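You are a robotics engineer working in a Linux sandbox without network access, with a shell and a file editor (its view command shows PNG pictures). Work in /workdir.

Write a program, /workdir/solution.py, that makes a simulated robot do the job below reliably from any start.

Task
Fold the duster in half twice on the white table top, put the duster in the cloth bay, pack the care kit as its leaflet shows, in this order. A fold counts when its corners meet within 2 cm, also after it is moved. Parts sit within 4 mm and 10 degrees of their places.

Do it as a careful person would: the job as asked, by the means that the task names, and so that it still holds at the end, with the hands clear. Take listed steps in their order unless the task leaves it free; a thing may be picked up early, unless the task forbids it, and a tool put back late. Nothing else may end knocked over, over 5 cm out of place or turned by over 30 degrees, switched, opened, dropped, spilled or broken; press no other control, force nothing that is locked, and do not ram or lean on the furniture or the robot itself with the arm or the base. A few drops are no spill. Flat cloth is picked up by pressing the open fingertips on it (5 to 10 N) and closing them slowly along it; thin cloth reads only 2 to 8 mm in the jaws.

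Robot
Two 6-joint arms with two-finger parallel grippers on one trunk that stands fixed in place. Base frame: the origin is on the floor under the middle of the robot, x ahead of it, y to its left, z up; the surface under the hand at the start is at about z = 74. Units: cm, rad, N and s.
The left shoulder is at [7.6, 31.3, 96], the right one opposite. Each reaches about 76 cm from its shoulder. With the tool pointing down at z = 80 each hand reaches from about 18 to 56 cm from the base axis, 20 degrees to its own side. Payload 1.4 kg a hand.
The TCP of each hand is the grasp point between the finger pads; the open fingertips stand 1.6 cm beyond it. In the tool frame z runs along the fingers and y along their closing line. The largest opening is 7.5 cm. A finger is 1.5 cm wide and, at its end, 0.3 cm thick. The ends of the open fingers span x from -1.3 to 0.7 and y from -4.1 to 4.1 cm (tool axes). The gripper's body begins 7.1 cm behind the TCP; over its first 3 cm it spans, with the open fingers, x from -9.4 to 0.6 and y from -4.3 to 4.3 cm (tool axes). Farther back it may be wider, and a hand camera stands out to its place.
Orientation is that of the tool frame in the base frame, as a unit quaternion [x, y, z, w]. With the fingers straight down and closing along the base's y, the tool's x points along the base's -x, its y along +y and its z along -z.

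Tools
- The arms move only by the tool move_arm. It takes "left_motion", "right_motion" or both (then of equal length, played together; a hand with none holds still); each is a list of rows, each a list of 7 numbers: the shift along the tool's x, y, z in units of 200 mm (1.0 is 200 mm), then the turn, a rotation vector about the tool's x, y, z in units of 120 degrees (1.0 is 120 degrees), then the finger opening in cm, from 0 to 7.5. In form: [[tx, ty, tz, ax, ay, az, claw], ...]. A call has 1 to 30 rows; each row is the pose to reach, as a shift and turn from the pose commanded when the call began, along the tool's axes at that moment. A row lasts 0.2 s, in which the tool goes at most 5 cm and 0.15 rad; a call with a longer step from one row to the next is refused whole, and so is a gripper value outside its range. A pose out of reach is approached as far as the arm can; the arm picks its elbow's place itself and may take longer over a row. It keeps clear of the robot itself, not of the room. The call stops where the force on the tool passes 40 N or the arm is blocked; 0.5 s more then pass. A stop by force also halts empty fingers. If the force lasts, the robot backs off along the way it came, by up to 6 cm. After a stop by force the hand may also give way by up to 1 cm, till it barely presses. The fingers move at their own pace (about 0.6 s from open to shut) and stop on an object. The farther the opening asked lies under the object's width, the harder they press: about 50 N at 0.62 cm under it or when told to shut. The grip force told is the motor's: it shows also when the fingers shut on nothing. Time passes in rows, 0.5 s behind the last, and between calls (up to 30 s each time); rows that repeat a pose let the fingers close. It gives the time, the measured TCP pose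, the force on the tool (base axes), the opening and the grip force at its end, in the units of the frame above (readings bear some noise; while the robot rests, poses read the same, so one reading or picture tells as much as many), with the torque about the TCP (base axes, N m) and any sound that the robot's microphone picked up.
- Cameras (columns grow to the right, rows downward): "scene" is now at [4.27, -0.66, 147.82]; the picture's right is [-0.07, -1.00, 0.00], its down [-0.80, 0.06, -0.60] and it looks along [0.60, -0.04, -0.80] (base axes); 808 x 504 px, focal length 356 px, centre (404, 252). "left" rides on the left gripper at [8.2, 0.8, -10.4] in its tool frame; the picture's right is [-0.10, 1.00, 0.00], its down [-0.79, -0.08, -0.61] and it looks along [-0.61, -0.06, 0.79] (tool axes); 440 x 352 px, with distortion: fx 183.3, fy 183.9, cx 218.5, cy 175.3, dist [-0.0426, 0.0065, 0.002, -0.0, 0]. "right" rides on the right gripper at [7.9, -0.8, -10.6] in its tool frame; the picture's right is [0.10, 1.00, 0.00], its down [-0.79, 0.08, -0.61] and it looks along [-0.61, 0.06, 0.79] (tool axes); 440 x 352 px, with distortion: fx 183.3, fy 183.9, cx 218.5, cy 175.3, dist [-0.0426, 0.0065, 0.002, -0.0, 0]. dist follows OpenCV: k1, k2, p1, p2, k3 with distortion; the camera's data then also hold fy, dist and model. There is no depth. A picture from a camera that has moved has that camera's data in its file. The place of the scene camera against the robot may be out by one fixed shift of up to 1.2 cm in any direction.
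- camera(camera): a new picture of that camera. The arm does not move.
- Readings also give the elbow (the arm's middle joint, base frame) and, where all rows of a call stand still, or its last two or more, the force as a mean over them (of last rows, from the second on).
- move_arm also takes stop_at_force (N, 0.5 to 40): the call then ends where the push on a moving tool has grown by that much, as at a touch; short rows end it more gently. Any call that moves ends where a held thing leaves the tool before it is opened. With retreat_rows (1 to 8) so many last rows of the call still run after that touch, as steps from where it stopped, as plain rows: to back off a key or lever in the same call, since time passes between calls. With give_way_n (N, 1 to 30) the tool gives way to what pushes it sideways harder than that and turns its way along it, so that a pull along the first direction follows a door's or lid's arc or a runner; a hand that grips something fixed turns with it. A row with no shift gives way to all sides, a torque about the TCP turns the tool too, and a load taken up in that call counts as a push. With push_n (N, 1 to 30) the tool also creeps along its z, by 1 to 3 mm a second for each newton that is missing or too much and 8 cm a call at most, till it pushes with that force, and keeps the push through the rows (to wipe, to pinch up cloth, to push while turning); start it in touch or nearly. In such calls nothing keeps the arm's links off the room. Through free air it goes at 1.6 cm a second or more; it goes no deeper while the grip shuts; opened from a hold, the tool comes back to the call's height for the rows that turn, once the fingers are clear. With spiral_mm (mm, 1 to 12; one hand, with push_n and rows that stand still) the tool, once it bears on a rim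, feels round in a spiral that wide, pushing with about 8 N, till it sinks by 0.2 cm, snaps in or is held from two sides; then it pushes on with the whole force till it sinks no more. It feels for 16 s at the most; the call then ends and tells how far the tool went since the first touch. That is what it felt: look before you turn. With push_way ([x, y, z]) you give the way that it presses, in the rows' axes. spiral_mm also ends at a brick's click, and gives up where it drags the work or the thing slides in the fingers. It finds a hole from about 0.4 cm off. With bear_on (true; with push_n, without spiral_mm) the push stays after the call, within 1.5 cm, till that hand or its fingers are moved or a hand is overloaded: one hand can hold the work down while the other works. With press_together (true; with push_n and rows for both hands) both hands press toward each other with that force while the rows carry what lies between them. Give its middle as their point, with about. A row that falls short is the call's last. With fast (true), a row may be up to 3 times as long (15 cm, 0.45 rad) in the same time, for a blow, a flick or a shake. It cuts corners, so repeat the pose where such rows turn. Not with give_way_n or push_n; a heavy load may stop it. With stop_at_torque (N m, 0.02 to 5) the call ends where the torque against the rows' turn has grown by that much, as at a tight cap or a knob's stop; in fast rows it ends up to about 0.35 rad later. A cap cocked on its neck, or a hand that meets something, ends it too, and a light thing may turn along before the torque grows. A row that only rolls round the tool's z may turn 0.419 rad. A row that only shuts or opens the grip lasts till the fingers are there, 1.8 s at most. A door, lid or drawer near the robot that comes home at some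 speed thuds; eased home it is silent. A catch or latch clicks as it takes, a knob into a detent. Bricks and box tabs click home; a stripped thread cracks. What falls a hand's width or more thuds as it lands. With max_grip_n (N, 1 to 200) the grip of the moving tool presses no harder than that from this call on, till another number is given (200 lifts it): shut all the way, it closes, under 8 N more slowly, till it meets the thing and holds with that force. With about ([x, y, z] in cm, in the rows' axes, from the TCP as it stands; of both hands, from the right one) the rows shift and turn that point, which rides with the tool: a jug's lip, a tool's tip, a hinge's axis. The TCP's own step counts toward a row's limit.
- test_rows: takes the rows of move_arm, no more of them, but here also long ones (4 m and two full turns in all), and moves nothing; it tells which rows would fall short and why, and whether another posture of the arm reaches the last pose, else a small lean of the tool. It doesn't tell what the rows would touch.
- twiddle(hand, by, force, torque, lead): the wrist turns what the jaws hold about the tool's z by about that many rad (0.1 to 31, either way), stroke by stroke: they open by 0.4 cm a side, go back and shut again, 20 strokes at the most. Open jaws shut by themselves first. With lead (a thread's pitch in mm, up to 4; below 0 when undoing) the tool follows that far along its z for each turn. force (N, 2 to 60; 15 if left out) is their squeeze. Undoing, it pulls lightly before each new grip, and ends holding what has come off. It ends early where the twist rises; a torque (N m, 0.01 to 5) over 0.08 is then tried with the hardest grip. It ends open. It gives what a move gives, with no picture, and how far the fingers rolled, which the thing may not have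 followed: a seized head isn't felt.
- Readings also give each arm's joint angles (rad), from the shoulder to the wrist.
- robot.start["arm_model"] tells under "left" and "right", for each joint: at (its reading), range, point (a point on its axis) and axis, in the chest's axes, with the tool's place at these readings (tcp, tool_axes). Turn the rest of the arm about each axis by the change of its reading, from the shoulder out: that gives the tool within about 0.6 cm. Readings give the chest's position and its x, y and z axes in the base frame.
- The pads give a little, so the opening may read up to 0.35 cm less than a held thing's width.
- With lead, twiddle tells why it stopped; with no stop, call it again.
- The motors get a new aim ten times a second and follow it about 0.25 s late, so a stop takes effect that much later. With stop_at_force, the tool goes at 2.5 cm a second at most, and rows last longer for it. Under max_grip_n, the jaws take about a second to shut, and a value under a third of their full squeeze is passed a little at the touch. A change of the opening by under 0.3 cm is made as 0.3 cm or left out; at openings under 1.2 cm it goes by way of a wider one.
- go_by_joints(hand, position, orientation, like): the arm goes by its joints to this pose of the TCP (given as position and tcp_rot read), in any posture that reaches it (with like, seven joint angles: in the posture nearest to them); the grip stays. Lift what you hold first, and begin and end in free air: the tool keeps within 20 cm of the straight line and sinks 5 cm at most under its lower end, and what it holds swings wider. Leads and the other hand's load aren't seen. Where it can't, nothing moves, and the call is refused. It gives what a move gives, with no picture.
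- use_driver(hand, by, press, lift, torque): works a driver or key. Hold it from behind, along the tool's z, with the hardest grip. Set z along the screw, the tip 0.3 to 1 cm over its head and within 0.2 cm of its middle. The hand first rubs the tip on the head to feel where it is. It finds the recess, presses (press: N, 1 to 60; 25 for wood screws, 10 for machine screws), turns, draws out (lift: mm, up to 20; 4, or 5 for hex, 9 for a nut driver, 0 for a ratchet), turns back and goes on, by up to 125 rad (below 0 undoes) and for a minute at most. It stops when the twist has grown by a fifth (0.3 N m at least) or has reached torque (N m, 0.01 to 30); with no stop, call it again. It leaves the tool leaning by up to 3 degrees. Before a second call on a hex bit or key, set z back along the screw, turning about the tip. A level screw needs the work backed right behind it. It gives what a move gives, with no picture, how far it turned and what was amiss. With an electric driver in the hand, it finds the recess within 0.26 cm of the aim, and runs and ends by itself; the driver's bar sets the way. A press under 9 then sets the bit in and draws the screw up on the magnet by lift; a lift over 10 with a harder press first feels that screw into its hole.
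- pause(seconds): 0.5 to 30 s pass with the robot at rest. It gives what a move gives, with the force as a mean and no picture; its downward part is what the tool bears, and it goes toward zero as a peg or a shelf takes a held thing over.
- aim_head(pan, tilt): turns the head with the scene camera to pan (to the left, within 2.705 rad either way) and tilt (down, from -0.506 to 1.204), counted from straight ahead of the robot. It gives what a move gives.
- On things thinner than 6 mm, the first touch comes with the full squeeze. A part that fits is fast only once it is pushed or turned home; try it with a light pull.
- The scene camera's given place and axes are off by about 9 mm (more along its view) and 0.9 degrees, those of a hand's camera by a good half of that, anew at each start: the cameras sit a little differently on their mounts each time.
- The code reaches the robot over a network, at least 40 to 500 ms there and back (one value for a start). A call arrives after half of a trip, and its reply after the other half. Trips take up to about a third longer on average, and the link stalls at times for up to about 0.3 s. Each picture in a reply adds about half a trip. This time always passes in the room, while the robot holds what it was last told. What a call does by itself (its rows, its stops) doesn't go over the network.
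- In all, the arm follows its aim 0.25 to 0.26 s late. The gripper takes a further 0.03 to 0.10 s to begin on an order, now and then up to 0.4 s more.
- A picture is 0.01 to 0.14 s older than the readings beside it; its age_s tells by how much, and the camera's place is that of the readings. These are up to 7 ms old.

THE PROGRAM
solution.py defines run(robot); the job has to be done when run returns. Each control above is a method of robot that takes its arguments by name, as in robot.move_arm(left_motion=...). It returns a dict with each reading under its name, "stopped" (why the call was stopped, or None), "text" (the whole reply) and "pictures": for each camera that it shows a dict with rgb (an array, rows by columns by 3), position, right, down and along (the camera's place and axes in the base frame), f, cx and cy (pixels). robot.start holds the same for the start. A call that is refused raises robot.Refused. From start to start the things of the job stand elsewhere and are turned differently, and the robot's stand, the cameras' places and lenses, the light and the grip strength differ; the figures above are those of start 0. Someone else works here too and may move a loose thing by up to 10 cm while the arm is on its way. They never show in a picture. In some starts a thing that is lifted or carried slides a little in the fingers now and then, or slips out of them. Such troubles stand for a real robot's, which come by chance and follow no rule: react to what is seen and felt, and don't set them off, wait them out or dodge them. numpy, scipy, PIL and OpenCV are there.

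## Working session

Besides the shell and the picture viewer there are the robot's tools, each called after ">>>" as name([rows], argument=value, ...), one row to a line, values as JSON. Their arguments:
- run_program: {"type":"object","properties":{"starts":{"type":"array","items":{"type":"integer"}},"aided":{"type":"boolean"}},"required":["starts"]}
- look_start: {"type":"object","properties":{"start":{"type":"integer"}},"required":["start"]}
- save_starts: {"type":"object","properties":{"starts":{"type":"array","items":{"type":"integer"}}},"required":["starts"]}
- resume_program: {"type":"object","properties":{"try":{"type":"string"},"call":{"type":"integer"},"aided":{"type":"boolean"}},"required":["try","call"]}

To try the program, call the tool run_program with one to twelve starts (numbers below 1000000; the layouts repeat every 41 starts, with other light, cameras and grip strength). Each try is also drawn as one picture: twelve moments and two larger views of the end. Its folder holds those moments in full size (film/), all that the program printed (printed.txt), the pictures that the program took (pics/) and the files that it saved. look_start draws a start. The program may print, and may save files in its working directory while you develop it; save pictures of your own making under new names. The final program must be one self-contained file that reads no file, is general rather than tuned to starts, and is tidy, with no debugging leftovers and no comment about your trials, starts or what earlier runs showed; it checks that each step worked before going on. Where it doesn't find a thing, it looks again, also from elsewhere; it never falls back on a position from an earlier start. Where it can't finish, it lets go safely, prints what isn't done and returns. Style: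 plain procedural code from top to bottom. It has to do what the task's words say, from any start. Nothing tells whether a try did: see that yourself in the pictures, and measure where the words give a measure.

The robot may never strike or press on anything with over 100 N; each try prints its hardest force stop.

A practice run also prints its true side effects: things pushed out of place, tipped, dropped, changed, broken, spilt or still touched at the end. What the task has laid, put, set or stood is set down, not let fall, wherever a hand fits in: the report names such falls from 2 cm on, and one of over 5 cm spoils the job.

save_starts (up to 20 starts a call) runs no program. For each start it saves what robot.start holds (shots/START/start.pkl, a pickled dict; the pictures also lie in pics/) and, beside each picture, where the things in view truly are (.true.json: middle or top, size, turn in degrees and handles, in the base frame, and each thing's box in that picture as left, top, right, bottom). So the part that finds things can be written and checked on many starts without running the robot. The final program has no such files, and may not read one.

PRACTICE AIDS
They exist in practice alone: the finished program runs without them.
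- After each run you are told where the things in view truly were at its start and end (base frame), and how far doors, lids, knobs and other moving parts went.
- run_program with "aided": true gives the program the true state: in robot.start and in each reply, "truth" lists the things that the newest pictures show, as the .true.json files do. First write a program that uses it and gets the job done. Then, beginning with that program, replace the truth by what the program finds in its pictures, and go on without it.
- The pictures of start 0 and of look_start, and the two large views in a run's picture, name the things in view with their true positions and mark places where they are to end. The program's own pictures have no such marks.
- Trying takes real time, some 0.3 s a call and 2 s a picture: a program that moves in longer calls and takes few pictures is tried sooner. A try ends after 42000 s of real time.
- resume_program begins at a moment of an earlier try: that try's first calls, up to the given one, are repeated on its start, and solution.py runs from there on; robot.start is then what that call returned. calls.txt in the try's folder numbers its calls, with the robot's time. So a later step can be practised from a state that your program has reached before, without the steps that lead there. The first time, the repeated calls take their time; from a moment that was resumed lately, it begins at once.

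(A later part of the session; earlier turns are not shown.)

```bash
cd /workdir/dev; cat d_parts.py
```

```text
# ---------------------------------------------------------------- what stands where

SEEN = 0.3


def find_table(view):
    """The middle of the table top: its outline is tried round about the caddy and the duster."""
    spots = grid(S["caddy"][0][:2] + [0, 18], S["caddy"][0][:2] + [26, 46], 0.5)
    return best_pose(TABLE, [view], spots, TABLE_Z, [np.eye(3)])[1][0][:2]


def block(low, high):
    """An obstacle (pose, half sizes, is round) that is square to the base frame."""
    low, high = np.array(low, float), np.array(high, float)
    return ((low + high) / 2, np.eye(3)), (high - low) / 2, False


def obstacles(without=()):
    """Everything that a hand has to keep off, by name."""
    x, y = S["table"]
    things = {name: (pose, PARTS[name]["size"] / 2, PARTS[name]["round"]) for name, pose in S["parts"].items()}
    things["caddy"] = (raised(S["caddy"], 1.55), np.append(CADDY_HALF, 1.55), False)
    things["bay"] = (chain(S["caddy"], (np.array([BAY_X, 0, 2.0]), np.eye(3))), np.array([11.0, 11.0, 2.0]), False)
    things["plate"] = block((-20, -PLATE[1], 78), PLATE - [0.5, 0, 0.5])
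    things["leaflet"] = block((x + 8, y - 54, 70), (x + 34, y + 1, 101))
    things["next table"] = block((0, y + 61, 70), (x + 40, y + 120, 78))
    if S["duster"] is not None:
        things["duster"] = S["duster"]
    return {name: thing for name, thing in things.items() if name not in without}


def distances(points, thing):
    (p, R), half, is_round = thing
    q = (points - p) @ R
    over = np.abs(q) - half
    if is_round:
        over = np.stack([np.hypot(q[..., 0], q[..., 1]) - half[0], over[..., 2]], -1)
    return np.linalg.norm(np.maximum(over, 0), axis=-1) + np.minimum(over.max(-1), 0)


def clearance(points, things):
    return min(float(distances(points, thing).min()) for thing in things.values())


def hand_points(opening):
    """Points on the fingers, the gripper's body and its camera, in tool axes."""
    body = [[-4.4 + 5 * math.cos(a), 5 * math.sin(a), z] for a in np.arange(10) * math.pi / 5
            for z in (-7.1, -10.0, -14.0, -18.0)]
    rail = [[x, y, -7.1] for x in (0.6, -2.0, -4.5, -7.0) for y in np.linspace(-7, 7, 7)]
    camera = [[8.6 + x, y, -11.4 + z] for x in (-1.7, 1.7) for y in (-2.2, 0, 2.2) for z in (-1.7, 1.7)]
    return np.vstack([finger_points(opening, 1), finger_points(opening, -1), body, rail, camera, [[4.0, 0, -11.0]]])


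def placed(points, pose):
    return pose[0] + points @ pose[1].T


def table_spots(step, border):
    x, y = S["table"]
    return grid((max(x - 34 + border, 17), y - 59 + border), (x + 34 - border, y + 59 - border), step)


def is_upright(pose):
    return pose[1][2, 2] > 0.95


def search_part(name, views, near=None, stands=False):
    """Looks for the part in these pictures wherever nothing else is known to be. Gives its support and pose."""
    spots = table_spots(0.5, 1.5)
    if near is not None:
        spots = spots[np.linalg.norm(spots - near[:2], axis=1) < 6]
    places = np.column_stack([spots, np.full(len(spots), TABLE_Z + 1)])
    things = obstacles((name, "duster", "plate", "caddy", "bay"))
    free = np.min([distances(places, thing) - 2 * (key == "leaflet") for key, thing in things.items()], 0) > 0.3
    x, y, _ = ((places - S["caddy"][0]) @ S["caddy"][1]).T
    on_caddy = (np.abs(x) < CADDY_HALF[0]) & (np.abs(y) < CADDY_HALF[1])
    levels = [(TABLE_Z, ~on_caddy)]
    if not stands:
        levels += [(TABLE_Z + FOAM_Z, on_caddy & (x < BAY_X - BAY_HALF)), (TABLE_Z + 0.9, on_caddy & (x > BAY_X - BAY_HALF))]
    found = [(0.0, None)]
    for level, there in levels:
        for fallen in (False,) if stands else (False, True):
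            if (free & there).any():
                score, pose = find_part(name, views, spots[free & there], level, fallen)
                found.append((score - 0.04 * fallen - 0.1 * (level > TABLE_Z), pose))
    print("search", name, len(views), *["%.2f %s" % (a, b[0].round(1)) for a, b in found if b and a > 0.2], S["truth"].get(TN[name], {}).get("centre"))  # DEV
    return max(found, key=lambda pair: pair[0])


def overviews(spot, hand=None):
    """Two pictures of the spot by a hand's camera, from well above everything and from either side."""
    hand, views = hand or ("left" if spot[1] > -5 else "right"), []
    park(other_hand(hand))
    for side in (-0.4, 0.4):
        reach = np.clip(norm(spot[:2] - BASE[hand][:2]) - 4, 24, 42)
        p = at(BASE[hand][:2] + reach * heading(bearing(hand, spot) - side / 2), 93.0)
        p[0] = max(p[0], 27.0)
        here = S["aim"][hand]
        travel({hand: [with_room(hand, raised(here, max(0.0, 93 - here[0][2]))),
                       (p, tool(bearing(hand, spot) + side, 0.1 if reach > 30 else -0.1))]})
        views.append(look(hand))
    return views


def locate(name):
    """Finds a part that is not where it was thought to be: from the head, then from close by with a hand's camera."""
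    last = S["parts"].pop(name, None)
    park("left", "right")
    views = [look("scene")]
    middle = at(S["table"] + [-10, 25], TABLE_Z)
    spots = [None, S.pop("lost at", middle if last is None else last[0]), middle, middle - [0, 35, 0],
             middle + [-14, 12, 0], S["caddy"][0], middle + [22, 10, 0]]
    for spot in spots:
        if spot is not None:
            views += overviews(spot)
        score, pose = search_part(name, views)
        if score > 0.25:
            close = overviews(pose[0])
            score, pose = search_part(name, views[:1] + close, pose[0])
            if score > 0.42:
                S["parts"][name] = pose
                return
            views += close
    raise Failed(f"the part '{name}' is not to be found")


def check_parts():
    """Looks whether the loose parts still stand where they were, and finds those again that have been moved."""
    view = look("scene")
    for name, (p, R) in list(S["parts"].items()):
        places = np.column_stack([grid(p[:2] - 1.2, p[:2] + 1.2, 0.3), np.full(81, p[2])])
        score = float(support(PARTS[name], [view], places, R).max())
        before, at_the_time = S["shown"].get(name, (0.0, p))
        S["shown"][name] = (score, p)
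        if name not in S["packed"] and score < 0.4 * before and norm(p - at_the_time) < 0.5:
            print("moved?", name, score, before)  # DEV
            del S["shown"][name]
            locate(name)


# ---------------------------------------------------------------- planning a part's move

# The light wax sticks are carried with the fingers told to close by only this much more.
GENTLY = 0.25
GRIP_HEIGHT = {"pot": 5.2, "tin": 4.65, "bottle": 6.2, "cork": 6.0, **{stick: 5.7 for stick in STICKS}}


def grasp_of(name, pitch, crosswise):
    """The tool's pose in the part's frame, and how wide the part is between the fingers.
    At full stretch only the fingertips take it."""
    size, R = PARTS[name]["size"], tool(math.pi / 2 * crosswise, pitch)
    short = 0.22 * size[crosswise] * (pitch > 1.0)
    pad = at(-short * heading(math.pi / 2 * crosswise), GRIP_HEIGHT[name] - 1.0 - size[2] / 2)
    return (pad - R @ [-0.3, 0, 1.0], R), size[1 - crosswise]


def variants(name, pose):
    """The poses in which the part looks the same."""
    count = 24 if PARTS[name]["round"] else 2 if name == "cork" else 4
    ends = [pose] if PARTS[name]["round"] or is_upright(pose) else [pose, (pose[0], pose[1] @ rot([math.pi, 0, 0]))]
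    return [turned(end, 2 * math.pi * k / count) for end in ends for k in range(count)]


def tool_on(pose, grasp):
    """The tool's pose for this grasp of a part at pose, with the fingertips kept off the table."""
    held_at = chain(pose, grasp)
    return raised(held_at, max(0.0, TABLE_Z + 0.35 - placed(finger_points(2, 1), held_at)[:, 2].min()))


def behind_plate(held_at, point):
    """Whether the robot's plate hides the point from the camera of a hand at this pose."""
    eye = placed(np.array([8.0, 0, -10.5]), held_at)
    x, y, _ = eye + (point - eye) * (eye[2] - PLATE[2]) / (eye[2] - point[2])
    return eye[2] > PLATE[2] and x < PLATE[0] + 1.2 and abs(y) < PLATE[1]


def easiest(hand, options, grasp, opening, things, limit=math.inf):
    """Of (cost, part's pose) options the cheapest at which the hand can hold the part, clear of everything."""
    ranked = []
    for cost, pose in options:
        held_at = tool_on(pose, grasp)
        q = motor_joints(hand, *held_at)
        spare = min((q - LOW).min(), (HIGH - q).min())
        if spare > 0.04 and abs(held_at[1][2, 1]) < 0.15:
            ranked.append((cost + 0.25 * abs(q[5]) + 0.3 * abs(q[4]) + 2 * max(0.0, 0.3 - spare), pose, held_at))
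    best, points = None, hand_points(opening)
    for cost, pose, held_at in sorted(ranked, key=lambda entry: entry[0]):
        if cost >= limit:
            break
        cloud = placed(points, held_at)
        room = min(clearance(cloud, things), cloud[:, 2].min() - TABLE_Z + 0.5)
        cost += 0.8 * max(0.0, 1.5 - room)
        cost += 0.4 * behind_plate(held_at, pose[0] - 2 * UP)
        if room > 0.3 and cost < limit and has_room(hand, held_at):
            best, limit = (cost, pose), cost
    return best


def plan_move(hand, name, goals, pitches, without=()):
    """The best way for a hand to take the part and set it at one of the (cost, pose) goals, or None."""
    things, best = obstacles((name, "duster", *without)), None
    starts = [(0.0, pose) for pose in variants(name, S["parts"][name])]
    if PARTS[name]["round"] and is_upright(starts[0][1]):
        starts.append((0.0, (starts[0][1][0], rot([0, 0, bearing(hand, starts[0][1][0])]))))
    for pitch in sorted(np.radians(pitches), key=abs):
        for crosswise in (0, 1) if name == "cork" else (0,):
            grasp, width = grasp_of(name, pitch, crosswise)
            limit = (best["cost"] if best else math.inf) - abs(pitch)
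            start = easiest(hand, starts, grasp, min(width + 2.0, OPEN), things, limit)
            goal = start and easiest(hand, goals, grasp, width + 0.8, things, limit - start[0])
            if goal:
                best = {"hand": hand, "name": name, "cost": abs(pitch) + start[0] + goal[0], "grasp": grasp,
                        "width": width, "start": start[1], "goal": goal[1], "pitch": pitch}
    return best


def standing_places(name, hand, wanted, allowed):
    """(cost, pose) for standing the part on free table at one of the allowed spots, cheaper near wanted."""
    spots = table_spots(1.5, 5.5)
    spots = spots[allowed(spots) & (spots[:, 0] > 27) & (np.linalg.norm(spots - BASE[hand][:2], axis=1) < 56)]
    places = np.column_stack([spots, np.full(len(spots), TABLE_Z + 2)])
    room = np.min([distances(places, thing) for thing in obstacles((name,)).values()], 0) - PARTS[name]["size"][0] / 2
    costs = np.where(room > 2.0, 0.06 * np.linalg.norm(spots - wanted, axis=1) + 0.3 * np.maximum(0, 6 - room), np.inf)
    order = [i for i in np.argsort(costs) if np.isfinite(costs[i])]
    z = TABLE_Z + PARTS[name]["size"][2] / 2
    return [(costs[i], (at(spots[i], z), rot([0, 0, bearing(hand, spots[i]) + turn])))
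            for i in order[:16] + order[16::len(order) // 25 + 1] for turn in (0, 0.75, -0.75, math.pi / 2, -math.pi / 2)]


def lying_places(name, hand):
    """(cost, pose) for laying a fallen part down with its top more or less towards the hand's column, ready to be
    stood up."""
    p, R = S["parts"][name]
    places = standing_places(name, hand, np.array([36.0, 6 * SIDE[hand]]), lambda spots: spots[:, 0] > 30)[:80:10]
    return [(cost + abs(off), pose) for cost, (spot, _) in places for off in (0, 1.2, -1.2, 1.6, -1.6) for pose in variants(
        name, (at(spot, p[2]), rot([0, 0, bearing(hand, spot) + math.pi + off - angle_of(R[:, 2])]) @ R))]


# ---------------------------------------------------------------- moving a part

def way_over(hand, goal, load=None):
    """The hand's way to goal: empty over the top of everything, with a load (its points) as low as is safe."""
    points, things = hand_points(S["grip"][hand]), obstacles()
    points = points if load is None else np.vstack([points, load])
    ends = (S["aim"][hand], goal)
    for level in np.arange(TABLE_Z + (13 if load is None else 2.5), TABLE_Z + 15, 1.5):
        way = [raised(pose, max(0.0, level - placed(points, pose)[:, 2].min())) for pose in ends]
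        way[1:1] = [(at([30, pose[0][1]], pose[0][2]), pose[1]) for pose in way
                    if pose[0][0] < 29 and abs(pose[0][1]) < 48 and norm(goal[0][:2] - ends[0][0][:2]) > 6]
        frames = frames_along({hand: way}, 2.0)[len(frames_along({hand: way[:1]}, 2.0)):]
        if all(clearance(placed(points, frame[hand][:2]), things) > 1.4 for frame in frames):
            break
    return [raised(ends[0], 1.0), with_room(hand, way[0]), *way[1:-1], with_room(hand, way[-1]), goal]


def go_over(hand, goal, load=None):
    return travel({hand: way_over(hand, goal, load)})


def settle(hand, goal, step=2.0):
    """Moves to goal and takes up once what the soft joints leave between the command and the pose."""
    whole = straight(hand, *goal, step=step)
    behind = goal[0] - S["pose"][hand][0]
    if whole and 0.12 < norm(behind) < 1.0:
        whole = straight(hand, goal[0] + behind, goal[1])
    return whole


def closer_look(name, view, pose, radius):
    """The part's pose in a hand's picture if it still rests the same way near pose, or is hidden there; else None."""
    shape = PARTS[name]
    if behind_plate(view["tool"], pose[0]):
        return pose
    turns = [0.0] if shape["round"] and is_upright(pose) else np.arange(-0.3, 0.31, 0.15)
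    spots, turns = grid(pose[0][:2] - radius, pose[0][:2] + radius, 0.2), [rot([0, 0, turn]) @ pose[1] for turn in turns]
    score, found = best_pose(shape, [unhidden(view, name, pose[0])], spots, pose[0][2], turns, shaded=True)
    keep(view, name + "_look", shapes=[(shape, found)] if found else [])  # DEV
    print("look", name, "%.2f" % score, found and found[0] - pose[0], S["truth"].get(TN[name], {}).get("centre"))  # DEV
    return found if score > SEEN else pose if score > 0.15 and radius < 1 else None


def take(plan):
    """Grips the part as planned. Gives its pose in the tool's frame, or None if it was not there or not gripped."""
    hand, name, grasp, pose = plan["hand"], plan["name"], plan["grasp"], plan["start"]
    S["grip"][hand] = min(plan["width"] + 2.0, OPEN)
    top = placed(PARTS[name]["edges"][0], pose)[:, 2].max()
    above = top + 1.0 - placed(finger_points(2, 1), tool_on(pose, grasp))[:, 2].min()
    if not go_over(hand, raised(tool_on(pose, grasp), above)):
        return None
    for radius, height in ((1.6, above), (0.6, 0.0)):
        seen = closer_look(name, look(hand), pose, radius)
        if seen is None:
            straight(hand, *raised(S["aim"][hand], above - height))
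            return None
        pose = S["parts"][name] = seen
        goal = tool_on(pose, grasp)
        if height and norm(goal[0][:2] - S["pose"][hand][0][:2]) > 0.3:
            straight(hand, *raised(goal, height))
< truncated lines 301-445 >
...""Finds the caddy anew; the packed parts have gone along with it."""
    park("right")
    views = [look("scene")]
    score, pose = find_caddy(views)
    if score < SEEN or norm(pose[0] - S["caddy"][0]) > 0.5:
        spot = (S["caddy"] if score < SEEN else pose)[0]
        score, pose = find_caddy(views + overviews(spot, "right"))
        if score < SEEN:
            raise Failed("the caddy is not to be found")
        S["caddy"] = pose
        S["parts"].update({name: pocket_pose(name) for name in S["packed"]})
    print("caddy", score, pose[0], np.degrees(rotvec(pose[1])[2]), S["truth"].get("care kit caddy", {}).get("centre"))  # DEV


def push_caddy(wall, towards, yaw, pitch, distance):
    """Pushes on a point of the caddy's wall with both open fingertips; wall, towards and yaw are in its frame."""
    R, way = S["caddy"][1] @ tool(yaw, pitch), S["caddy"][1] @ at(heading(towards), 0)
    fingers = finger_points(OPEN, 1)[:16] @ R.T
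    touch = placed(at(wall, 1.4), S["caddy"]) - way * (fingers @ way).max() - UP * fingers[:, 2].min()
    S["grip"]["right"] = OPEN
    if go_over("right", (touch - 1.2 * way + UP * 4, R)):
        straight("right", touch - 1.2 * way, step=1.5)
        straight("right", touch + way * distance, step=0.6)
        behind = float((S["aim"]["right"][0] - S["pose"]["right"][0]) @ way)
        straight("right", touch + way * (distance + min(behind + 0.2, 2.2)), step=0.4, rest=1)
        st("right", "pushed")  # DEV
        straight("right", S["pose"]["right"][0] - 1.3 * way, step=1.0)
    locate_caddy()


def slide_caddy_sideways(y):
    for _ in range(3):
        by = y - S["caddy"][0][1]
        if abs(by) > 1.2:
            side = math.copysign(1, by)
            push_caddy((0, -side * CADDY_HALF[1]), side * math.pi / 2, -math.pi / 2, 0.0 if by > 0 else 0.6, abs(by))


def bring_pockets_in_reach():
    """Where the front pockets lie too close to the robot, pushes the empty caddy a little way off."""
    shifts = [(0, 0), (1.5, 0), (3, 0)] + [(3, -aside) for aside in (2.5, 5, 7.5, 10, 12.5)]
    ahead, aside = next((shift for shift in shifts if pockets_in_reach(np.array(shift) - [0.7, 0])), shifts[-1])
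    print("shift caddy", ahead, aside)  # DEV
    slide_caddy_sideways(S["caddy"][0][1] + aside)
    if ahead:
        push_caddy((BAY_X + BAY_HALF, 0), 0.0, 0.0, 0.6, ahead)


def read_labels():
    """Which stick belongs in which pocket: the leaflet's order, unless the labels in front of the pockets differ."""
    spots = placed(np.array([[LABEL_X, y, FOAM_Z] for y in STICK_POCKETS_Y]), S["caddy"])
    votes = 0.2 * np.eye(4)
    for view in overviews(spots.mean(0), "right"):
        pixels = project(view, spots)
        votes += [sample(likeness(view, stick), pixels) * sample(view["free"], pixels, 0) for stick in STICKS]
    print("labels", votes.ravel())  # DEV
    S["stick pockets"] = {STICKS[i]: STICK_POCKETS_Y[j] for i, j in zip(*linear_sum_assignment(-votes))}


def leaving_out(view, clouds):
    """The same picture without what these clouds of points cover."""
    covered = np.zeros_like(view["free"])
    for points in clouds:
        ahead = points[(points - view["pose"][0]) @ view["pose"][1][:, 2] > 1.0]
        if len(ahead):
            cv2.fillPoly(covered, [cv2.convexHull(np.int32(project(view, ahead) + 0.5))], 1)
    return dict(view, free=view["free"] * (1 - cv2.dilate(covered, np.ones((7, 7), np.uint8))))


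def above_foam(name):
    return upper_part(PARTS[name], FOAM_Z - FLOOR_Z - PARTS[name]["size"][2] / 2 - 0.1)


def packed_clouds():
    return [placed(above_foam(name)["edges"][0], S["parts"][name]) for name in S["packed"]]


def unhidden(view, name, point):
    """The same picture without the other parts that stand nearer to the camera than this one, which is at point."""
    eye = view["pose"][0][:2]
    loose = [placed(PARTS[other]["edges"][0], pose) for other, pose in S["parts"].items()
             if other not in (name, *S["packed"])]
    return leaving_out(view, [cloud for cloud in packed_clouds() + loose
                              if norm(cloud.mean(0)[:2] - eye) < norm(point[:2] - eye) - 1])


def caddy_from(view):
    """The caddy's pose as this close picture shows it, or None if it is no longer there."""
    def support_of(pose):
        return support(CADDY, [view], pose[0][None], pose[1], shaded=True)[0] * (norm(rotvec(pose[1] @ R.T)) < 0.1)

    p, R = S["caddy"]
    places = np.array([p + at(shift, 0) for shift in grid((-1.6, -1.6), (1.6, 1.6), 0.2)])
    likely = places[np.argsort(-support(CADDY, [view], places, R, shaded=True))[:4]]
    pose = max((fit_pose(CADDY, [view], (place, R), [0.5, 0.5, 0.01, 0.002, 0.002, 0.015], (4, 2, 1.5))
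                for place in (p, *likely)), key=support_of)
    print("caddy_from %.2f" % support_of(pose), np.append(rotvec(pose[1] @ R.T), pose[0][2] - p[2]).round(3).tolist())  # DEV
    return pose if support_of(pose) > 0.25 else None


def height_in_pocket(name, view):
    """How far above its seat the picture shows the part in its pocket, or None if it is not there."""
    view = unhidden(view, name, pocket_pose(name)[0])
    p, R = chain(caddy_from(leaving_out(view, packed_clouds())) or S["caddy"], chain(inverse(S["caddy"]), pocket_pose(name)))
    heights = np.arange(-0.3, 3.0, 0.15)
    scores = np.max([support(above_foam(name), [view], p + [x, y, 0] + heights[:, None] * UP, R, shaded=True)
                     for x, y in grid((-0.1, -0.1), (0.1, 0.1), 0.1)], 0) - 0.05 * np.maximum(heights - 0.3, 0)
    print("in pocket", name, "%.2f at %.2f" % (scores.max(), heights[scores.argmax()]), "low %.2f" % scores[:6].max())  # DEV
    keep(view, name + "_in", shapes=[(above_foam(name), (p + heights[scores.argmax()] * UP, R))])  # DEV
    beside = p + [at(shift, FOAM_Z - FLOOR_Z) for shift in grid((-1.8, -1.8), (1.8, 1.8), 0.15)]
    on_foam = support(PARTS[name], [view], beside, R, shaded=True).max()
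    print("   on foam %.2f" % on_foam)  # DEV
    return heights[scores.argmax()] if scores.max() > max(0.15, on_foam - 0.1) else None


# The way of a part's lowest corner into the pocket's corner: two shifts, the height over the foam, the share of tilt.
ENTRY = [(-0.25, -0.25, height, 1) for height in (0.75, 0.35, 0.05, -0.25, -0.43)]
ENTRY += [(0.0, -0.25, -0.47, 1), (0.3, -0.25, -0.47, 1), (0.6, -0.2, -0.47, 1), (0.45, 0.1, -0.52, 1),
          (0.35, 0.4, -0.52, 1), (0.3, 0.65, -0.58, 1), (0.3, 0.45, -0.75, 0.9), (0.3, 0.3, -0.95, 0.7),
          (0.2, 0.2, -1.2, 0.45), (0.1, 0.1, -1.4, 0.2), (0, 0, -1.6, 0), (0, 0, -1.6, 0)]
# Where a part does not go in, it is tried this far aside.
ASIDE = [(-0.3, 0.0), (0.3, 0.0), (0.0, -0.3), (0.0, 0.3)]


def entry_way(name, goal, lean):
    """The part's poses on the way into the pocket: tilted towards lean, its low corner is guided by the walls."""
    size = PARTS[name]["size"]
    corner = at(lean * size[:2] * (0.35 if PARTS[name]["round"] else 0.5), -size[2] / 2)
    tilt = np.cross(UP, at(lean * np.maximum(0.28 / size[:2], 0.05), 0))
    return [chain(goal, (corner + at(lean * [a, b], FOAM_Z - FLOOR_Z + height) - rot(tilt * share) @ corner,
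                         rot(tilt * share))) for a, b, height, share in ENTRY]


def leans_for(plan, held, goal):
    """The sides towards which the hand has room to tilt the part, the best first."""
    hand, things, ranked = plan["hand"], obstacles((plan["name"],)), []
    for lean in np.array([(1, 1), (-1, -1), (1, -1), (-1, 1)]):
        way = [chain(pose, inverse(held)) for pose in entry_way(plan["name"], goal, lean)[::3]]
        room = min(clearance(placed(hand_points(plan["width"]), pose), things) for pose in way)
        if room > 0.2 and min(margin(hand, *pose) for pose in way) > 0.02 and accepted({hand: way[1:4]}):
            ranked.append((-min(room, 1.0), len(ranked), lean))
    print("leans", ranked)  # DEV
    return [lean for _, _, lean in sorted(ranked)] or [np.zeros(2)]


def line_up(plan, held, seat, lean):
    """Brings the part to the start of its way in by the hand's camera. Gives the tool's way and the part's hold."""
    hand, name = plan["hand"], plan["name"]
    held = in_hand(plan, look(hand), held)
    for _ in range(4):
        view = look(hand)
        caddy = caddy_from(leaving_out(view, packed_clouds() + [placed(PARTS[name]["edges"][0], chain(view["tool"], held))]))
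        if caddy is None:
            return None, held
        way = [chain(pose, inverse(held)) for pose in entry_way(name, chain(caddy, seat), lean)]
        off = np.append(way[0][0] - view["tool"][0], rotvec(way[0][1] @ view["tool"][1].T))
        keep(view, name + "_servo", shapes=[(CADDY, caddy), (PARTS[name], chain(view["tool"], held))], k=2)  # DEV
        T = S["truth"]  # DEV
        if TN[name] in T and "care kit caddy" in T:  # DEV
            print("servo", name, off[:3], np.degrees(off[3:]), "caddy", caddy[0] - S["caddy"][0], "err", np.array(T[TN[name]]["centre"]) - T["care kit caddy"]["centre"] + [0, 0, 1.7] - chain(view["tool"], held)[0] + caddy[0], T["care kit caddy"]["centre"])  # DEV
        if norm(off[:3] * [1, 1, 0.5]) < 0.18 and norm(off[3:]) < 0.025:
            break
        straight(hand, *nudged(S["aim"][hand], off))
    return way, held


def insert(plan, held):
    """Carries the part over its pocket and sets it in. Tells whether it is in; if not, it may still be held."""
    hand, name, depth = plan["hand"], plan["name"], FOAM_Z - FLOOR_Z
    goal = (pocket_pose(name)[0], plan["goal"][1])
    seat, rest = chain(inverse(S["caddy"]), goal), LAST_BIT - (plan["goal"][0] - goal[0])[2]
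    if not carry(plan, held, raised(goal, depth + 1.6)):
        return False
    for lean, shift in zip(4 * leans_for(plan, held, goal), [(0, 0), (0, 0), *S["dice"].permutation(ASIDE)[:2]]):
        way, held = line_up(plan, held, (seat[0] + at(shift, 0), seat[1]), lean)
        if way is None:
            break
        lag = 0.5 * (S["aim"][hand][0] - S["pose"][hand][0])
        play([{hand: (p + lag, R, 0.0)} for p, R in way[1:]], stop_at_force=14)
        above = S["pose"][hand][0][2] - way[-1][0][2]
        st(hand, "entered %s %.2f" % (lean, above))  # DEV
        if not holds(plan):
            S["lost at"] = S["pose"][hand][0]
            break
        if above < 0.7:
            if rest > 0.5:
                straight(hand, way[-1][0] + lag - UP * (rest + 0.45), way[-1][1], step=0.5, rest=1, stop_at_force=14)
                st(hand, "home %.2f" % (S["pose"][hand][0][2] - way[-1][0][2] + rest))  # DEV
            let_go_of(plan, 0.9)
            return True
        if above > 2.4:
            held = (held[0] - S["pose"][hand][1][2] * (above - 1.8), held[1])
        straight(hand, *raised(S["pose"][hand], 1.8))
    return False


def lower_load(hand):
    """Lowers whatever the hand holds till it rests, and lets go."""
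    straight(hand, at(S["aim"][hand][0], TABLE_Z + 3), step=0.3, stop_at_force=7)
    set_grip([hand], [min(gap(hand) + extra, OPEN) for extra in (0.5, 1, 1.5, 2.5, 2.5)])
    straight(hand, *raised(S["aim"][hand], 8.0))


def put_back(plan, held):
    """After a move that has gone wrong: stands the part on free table if it is still in the fingers, even if it has
    slipped in them, and makes sure where it is."""
    hand, name = plan["hand"], plan["name"]
    if held and is_loaded(hand):
        goals = standing_places(name, hand, plan["start"][0][:2], lambda spots: spots[:, 1] > S["caddy"][0][1] + 19)
        goal = (easiest(hand, goals, plan["grasp"], plan["width"] + 0.8, obstacles((name,))) or (0, plan["start"]))[1]
        straight(hand, *raised(S["aim"][hand], 3.0))
        if holds(plan) and stand(dict(plan, goal=goal), held):
            return
        if is_loaded(hand):
            dangling = np.array([[x, y, z] for x in (-3, 3) for y in (-3, 3) for z in (0, -5, -11)]) @ S["aim"][hand][1]
            go_over(hand, raised(tool_on(goal, plan["grasp"]), 7.0), dangling)
            lower_load(hand)
    locate(name)


def handy(spots):
    """Which of these spots the right hand reaches with its fingers straight down."""
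    return (np.linalg.norm(spots - BASE["right"][:2], axis=1) < 46) & (spots[:, 1] > S["caddy"][0][1])


def is_seated(name):
    """Looks whether the part sits all the way down in its pocket, and notes where it is."""
    heights = [height_in_pocket(name, look("right"))]
    if heights[0] is None or heights[0] > 0.65:
        heights += [height_in_pocket(name, view) for view in overviews(pocket_pose(name)[0], "right")]
    heights = [height for height in heights if height is not None]
    if not heights:
        locate(name)
        return False
    height = np.median(heights)
    S["parts"][name] = raised(pocket_pose(name), height * (height > 0.65))
    return height <= 0.65


def pack(name):
    """Gets the part into its pocket; the left hand first passes it over where the right one cannot reach it."""
    relay, stuck = np.array([max(30.0, S["table"][0] - 27), -8.0]), 0
    for _ in range(10):
        park(*SIDE)
        locate_caddy()
        check_parts()
        if name not in S["parts"]:
            locate(name)
        plan = plan_move("right", name, pocket_goals(name), POCKET_PITCHES)
        if plan is None:
            hands = ("left", "right") if S["parts"][name][0][1] > 3 else ("right", "left")
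            if not any(shift_part(hand, name, relay - [0, 8 * (hand == "right")], handy, stuck > 0) for hand in hands):
                stuck += 1
                if stuck > 2:
                    raise Failed("no hand can take it where it is")
                locate(name)
            continue
        print("insert", name, "pitch %.0f cost %.2f" % (np.degrees(plan["pitch"]), plan["cost"]), plan["start"][0], np.degrees(angle_of(-chain(plan["goal"], plan["grasp"])[1][:, 0])).round(), plan["goal"][0][2] - pocket_pose(name)[0][2])  # DEV
        held = take(plan)
        if insert(plan, held) if held else norm((plan["start"][0] - pocket_pose(name)[0])[:2]) < 1:
            if is_seated(name):
                S["packed"].append(name)
                return
        else:
            put_back(plan, held)
    raise Failed("it is not in its pocket")


def survey_things(views):
    """Finds the caddy, the table and the parts in the survey's pictures."""
    views = [studied(view) for view in views]
    score, S["caddy"] = find_caddy([view for view in views if view["name"] != "left"])
    if score < SEEN:
        raise Failed("the caddy is not to be found")
    S.update(table=find_table(views[0]), parts={}, packed=[], shown={}, duster=None)
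    S["stick pockets"] = dict(zip(STICKS, STICK_POCKETS_Y))
    print("caddy", score, S["caddy"][0], "table", S["table"], S["stick pockets"])  # DEV
    for name in PARTS:
        score, pose = search_part(name, [view for view in views if view["name"] != "right"], stands=True)
        if score > SEEN:
            S["parts"][name] = pose
        if score < 0.45:
            attempt(f"finding the part '{name}'", locate, name)
```

```bash
cd /workdir/dev; sed -n 298,447p d_parts.py
```

```text
        goal = tool_on(pose, grasp)
        if height and norm(goal[0][:2] - S["pose"][hand][0][:2]) > 0.3:
            straight(hand, *raised(goal, height))
        if (height or norm(goal[0] - S["pose"][hand][0]) > 0.15) and not settle(hand, goal):
            straight(hand, *raised(S["aim"][hand], above))
            return None
    set_grip([hand], [plan["width"] + 0.8, plan["width"] + 0.3, 0.0, 0.0])
    st(hand, "gripped")  # DEV
    if not holds(plan):
        let_go_of(plan)
        return None
    if name in STICKS:
        S["grip"][hand] = gap(hand) - GENTLY
    view = look(hand)
    return in_hand(plan, view, centred(name, chain(inverse(view["tool"]), pose)))


def centred(name, held):
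    """The part's pose in the tool's frame once the pads have centred and squared it."""
    p, R = held
    closing = R[1] * [1, 1, 0] if PARTS[name]["round"] else np.round(R[1])
    return p * [1, 0, 1], rot(np.cross(R @ unit(closing), [0, 1, 0])) @ R


def is_loaded(hand):
    return gap(hand) > S["grip"][hand] + 0.07 and S["last"][hand + "_gripper_force"] > 6


def holds(plan):
    return is_loaded(plan["hand"]) and abs(gap(plan["hand"]) - plan["width"]) < 0.7


def let_go_of(plan, by=1.6):
    """Opens the fingers and lifts them clear of the part."""
    hand = plan["hand"]
    set_grip([hand], [min(plan["width"] + extra, OPEN) for extra in (0.3, by, by)])
    travel({hand: [raised(S["aim"][hand], 4.0 if plan["name"] != "bottle" else 8.0)]}, step=2.0)


def in_hand(plan, view, held):
    """The part's pose in the tool's frame as this picture shows it; it can slide or swing between the pads."""
    shape, down = PARTS[plan["name"]], -view["tool"][1][2] * [1, 0, 1]
    views = [dict(unhidden(view, plan["name"], placed(held[0], view["tool"])), pose=S["fix"][plan["hand"]]["mount"])]
    slides = np.array([down * slide + [x, 0, 0] for x, slide in grid((-0.15, -1.2), (0.15, 1.8), 0.15)])
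    best = (float(support(shape, views, held[0][None], held[1], shaded=True)[0]) + 0.08, held)
    for swing in (0.0, -0.06, 0.06, -0.13, 0.13, -0.22, 0.22):
        p, R = chain((TIP / 2, rot([0, swing, 0])), (held[0] - TIP / 2, held[1]))
        scores = support(shape, views, p + slides, R, shaded=True) - 0.1 * np.linalg.norm(slides, axis=1)
        p, R = fit_pose(shape, views, (p + slides[scores.argmax()], R), [0.06, 0.02, 0.1, 0, 0.02, 0.005], (2, 1.5))
        score = support(shape, views, p[None], R, shaded=True)[0] - 0.12 * norm(p - held[0]) - 0.6 * abs(swing)
        best = max(best, (float(score), (p, R)), key=lambda pair: pair[0])
    print("in hand", "%.2f" % best[0], held[0], best[1][0] - held[0], np.degrees(rotvec(best[1][1] @ held[1].T)))  # DEV
    return best[1]


def carry(plan, held, goal):
    """Carries the part till it is at the pose goal. Tells whether it is still in the hand."""
    hand, name = plan["hand"], plan["name"]
    S["parts"].pop(name, None)
    load = placed(PARTS[name]["edges"][0][::4], held)
    for _ in range(2):
        if go_over(hand, chain(goal, inverse(held)), load) and holds(plan):
            return True
        if not holds(plan):
            print(f"The part '{name}' has slipped.")
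            break
    S["lost at"] = S["pose"][hand][0]
    return False


def stand(plan, held):
    """Carries the part to its goal on the table and sets it down."""
    hand, name, goal = plan["hand"], plan["name"], plan["goal"]
    if not carry(plan, held, raised(goal, 2.0)):
        return False
    held = in_hand(plan, look(hand), held)
    travel({hand: [chain(raised(goal, height), inverse(held)) for height in (1.0, 0.4, 0.0, -0.3)]}, step=1.0)
    st(hand, "stood")  # DEV
    if chain(S["pose"][hand], held)[0][2] > goal[0][2] + 1.8:
        return False
    S["parts"][name] = (at(chain(S["pose"][hand], held)[0], goal[0][2]), goal[1])
    let_go_of(plan)
    return True


def shift_part(hand, name, wanted, allowed, may_lie=False):
    """Stands the part elsewhere, first moving a part that is in the way or turning it as it lies. Tells whether there
    was a way to try."""
    pitches = (-45, -30, -15, 0, 10, 20, 30, 40, 48, 53, 57, 58.5, 63)
    goals = standing_places(name, hand, wanted, allowed)
    plan = plan_move(hand, name, goals, pitches)
    loose = [other for other in S["parts"] if other != name and other not in S["packed"]]
    unhindered = plan or plan_move(hand, name, goals, pitches, loose)
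    if plan is None and unhindered:
        cloud, spot = placed(hand_points(OPEN), tool_on(unhindered["start"], unhindered["grasp"])), S["parts"][name][0]
        for other in sorted(loose, key=lambda other: distances(cloud, obstacles()[other]).min())[:3]:
            goals = standing_places(other, hand, S["table"] + [-15, 48], lambda spots: (
                np.linalg.norm(spots[:, None] - cloud[::8, :2], axis=2).min(1) > 8) & (spots[:, 1] > spot[1]))
            plan = plan or plan_move(hand, other, goals, pitches)
    if plan is None and may_lie and not is_upright(S["parts"][name]):
        plan = plan_move(hand, name, lying_places(name, hand), (-60, -75, -90, -105, -120, 75, 90, 110))
    if plan is None:
        return False
    if hand == "left" and S["aim"]["right"][0][1] > -25 or hand == "right" and S["aim"]["left"][0][1] < 45:
        park(other_hand(hand))
    print("shift", hand, plan["name"], "pitch %.0f cost %.2f" % (np.degrees(plan["pitch"]), plan["cost"]), plan["start"][0], plan["goal"][0])  # DEV
    held = take(plan)
    if held is None or not stand(plan, held):
        put_back(plan, held)
    return True


# ---------------------------------------------------------------- packing

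POCKET_PITCHES = (0, 5, 10, 15, 20, -8, -15)
LAST_BIT = 1.05


def pocket_pose(name):
    x, y = ROUND_POCKETS[name][:2] if name in ROUND_POCKETS else (FRONT_ROW_X, S["stick pockets"].get(name, 0.0))
    seat = np.array([x, y, FLOOR_Z + PARTS[name]["size"][2] / 2])
    return chain(S["caddy"], (seat, rot([0, 0, math.pi / 2])))


def pocket_goals(name):
    """The part's poses in its pocket; for want of room it may be let go to slide down the last bit by itself."""
    return [(0.5 * short, raised(pose, short)) for pose in variants(name, pocket_pose(name))
            for short in ((0.0, LAST_BIT) if name in STICKS else (0.0,))]


def pockets_in_reach(shift):
    """Whether, with the caddy shifted so, the right hand could set each part in next to the earlier ones."""
    actual = {key: S[key] for key in ("caddy", "parts")}
    S.update(caddy=(S["caddy"][0] + at(shift, 0), S["caddy"][1]), parts={})
    for name in PARTS:
        grasps = (grasp_of(name, pitch, crosswise) for pitch in np.radians(POCKET_PITCHES)
                  for crosswise in ((0, 1) if name == "cork" else (0,)))
        if not any(easiest("right", pocket_goals(name), grasp, width + 0.8, obstacles()) for grasp, width in grasps):
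            print("pocket out of reach", name, shift)  # DEV
            break
        S["parts"][name] = pocket_pose(name)
    all_in = len(S["parts"]) == len(PARTS)
    S.update(actual)
    return all_in


def locate_caddy():
    """Finds the caddy anew; the packed parts have gone along with it."""
    park("right")
    views = [look("scene")]
```

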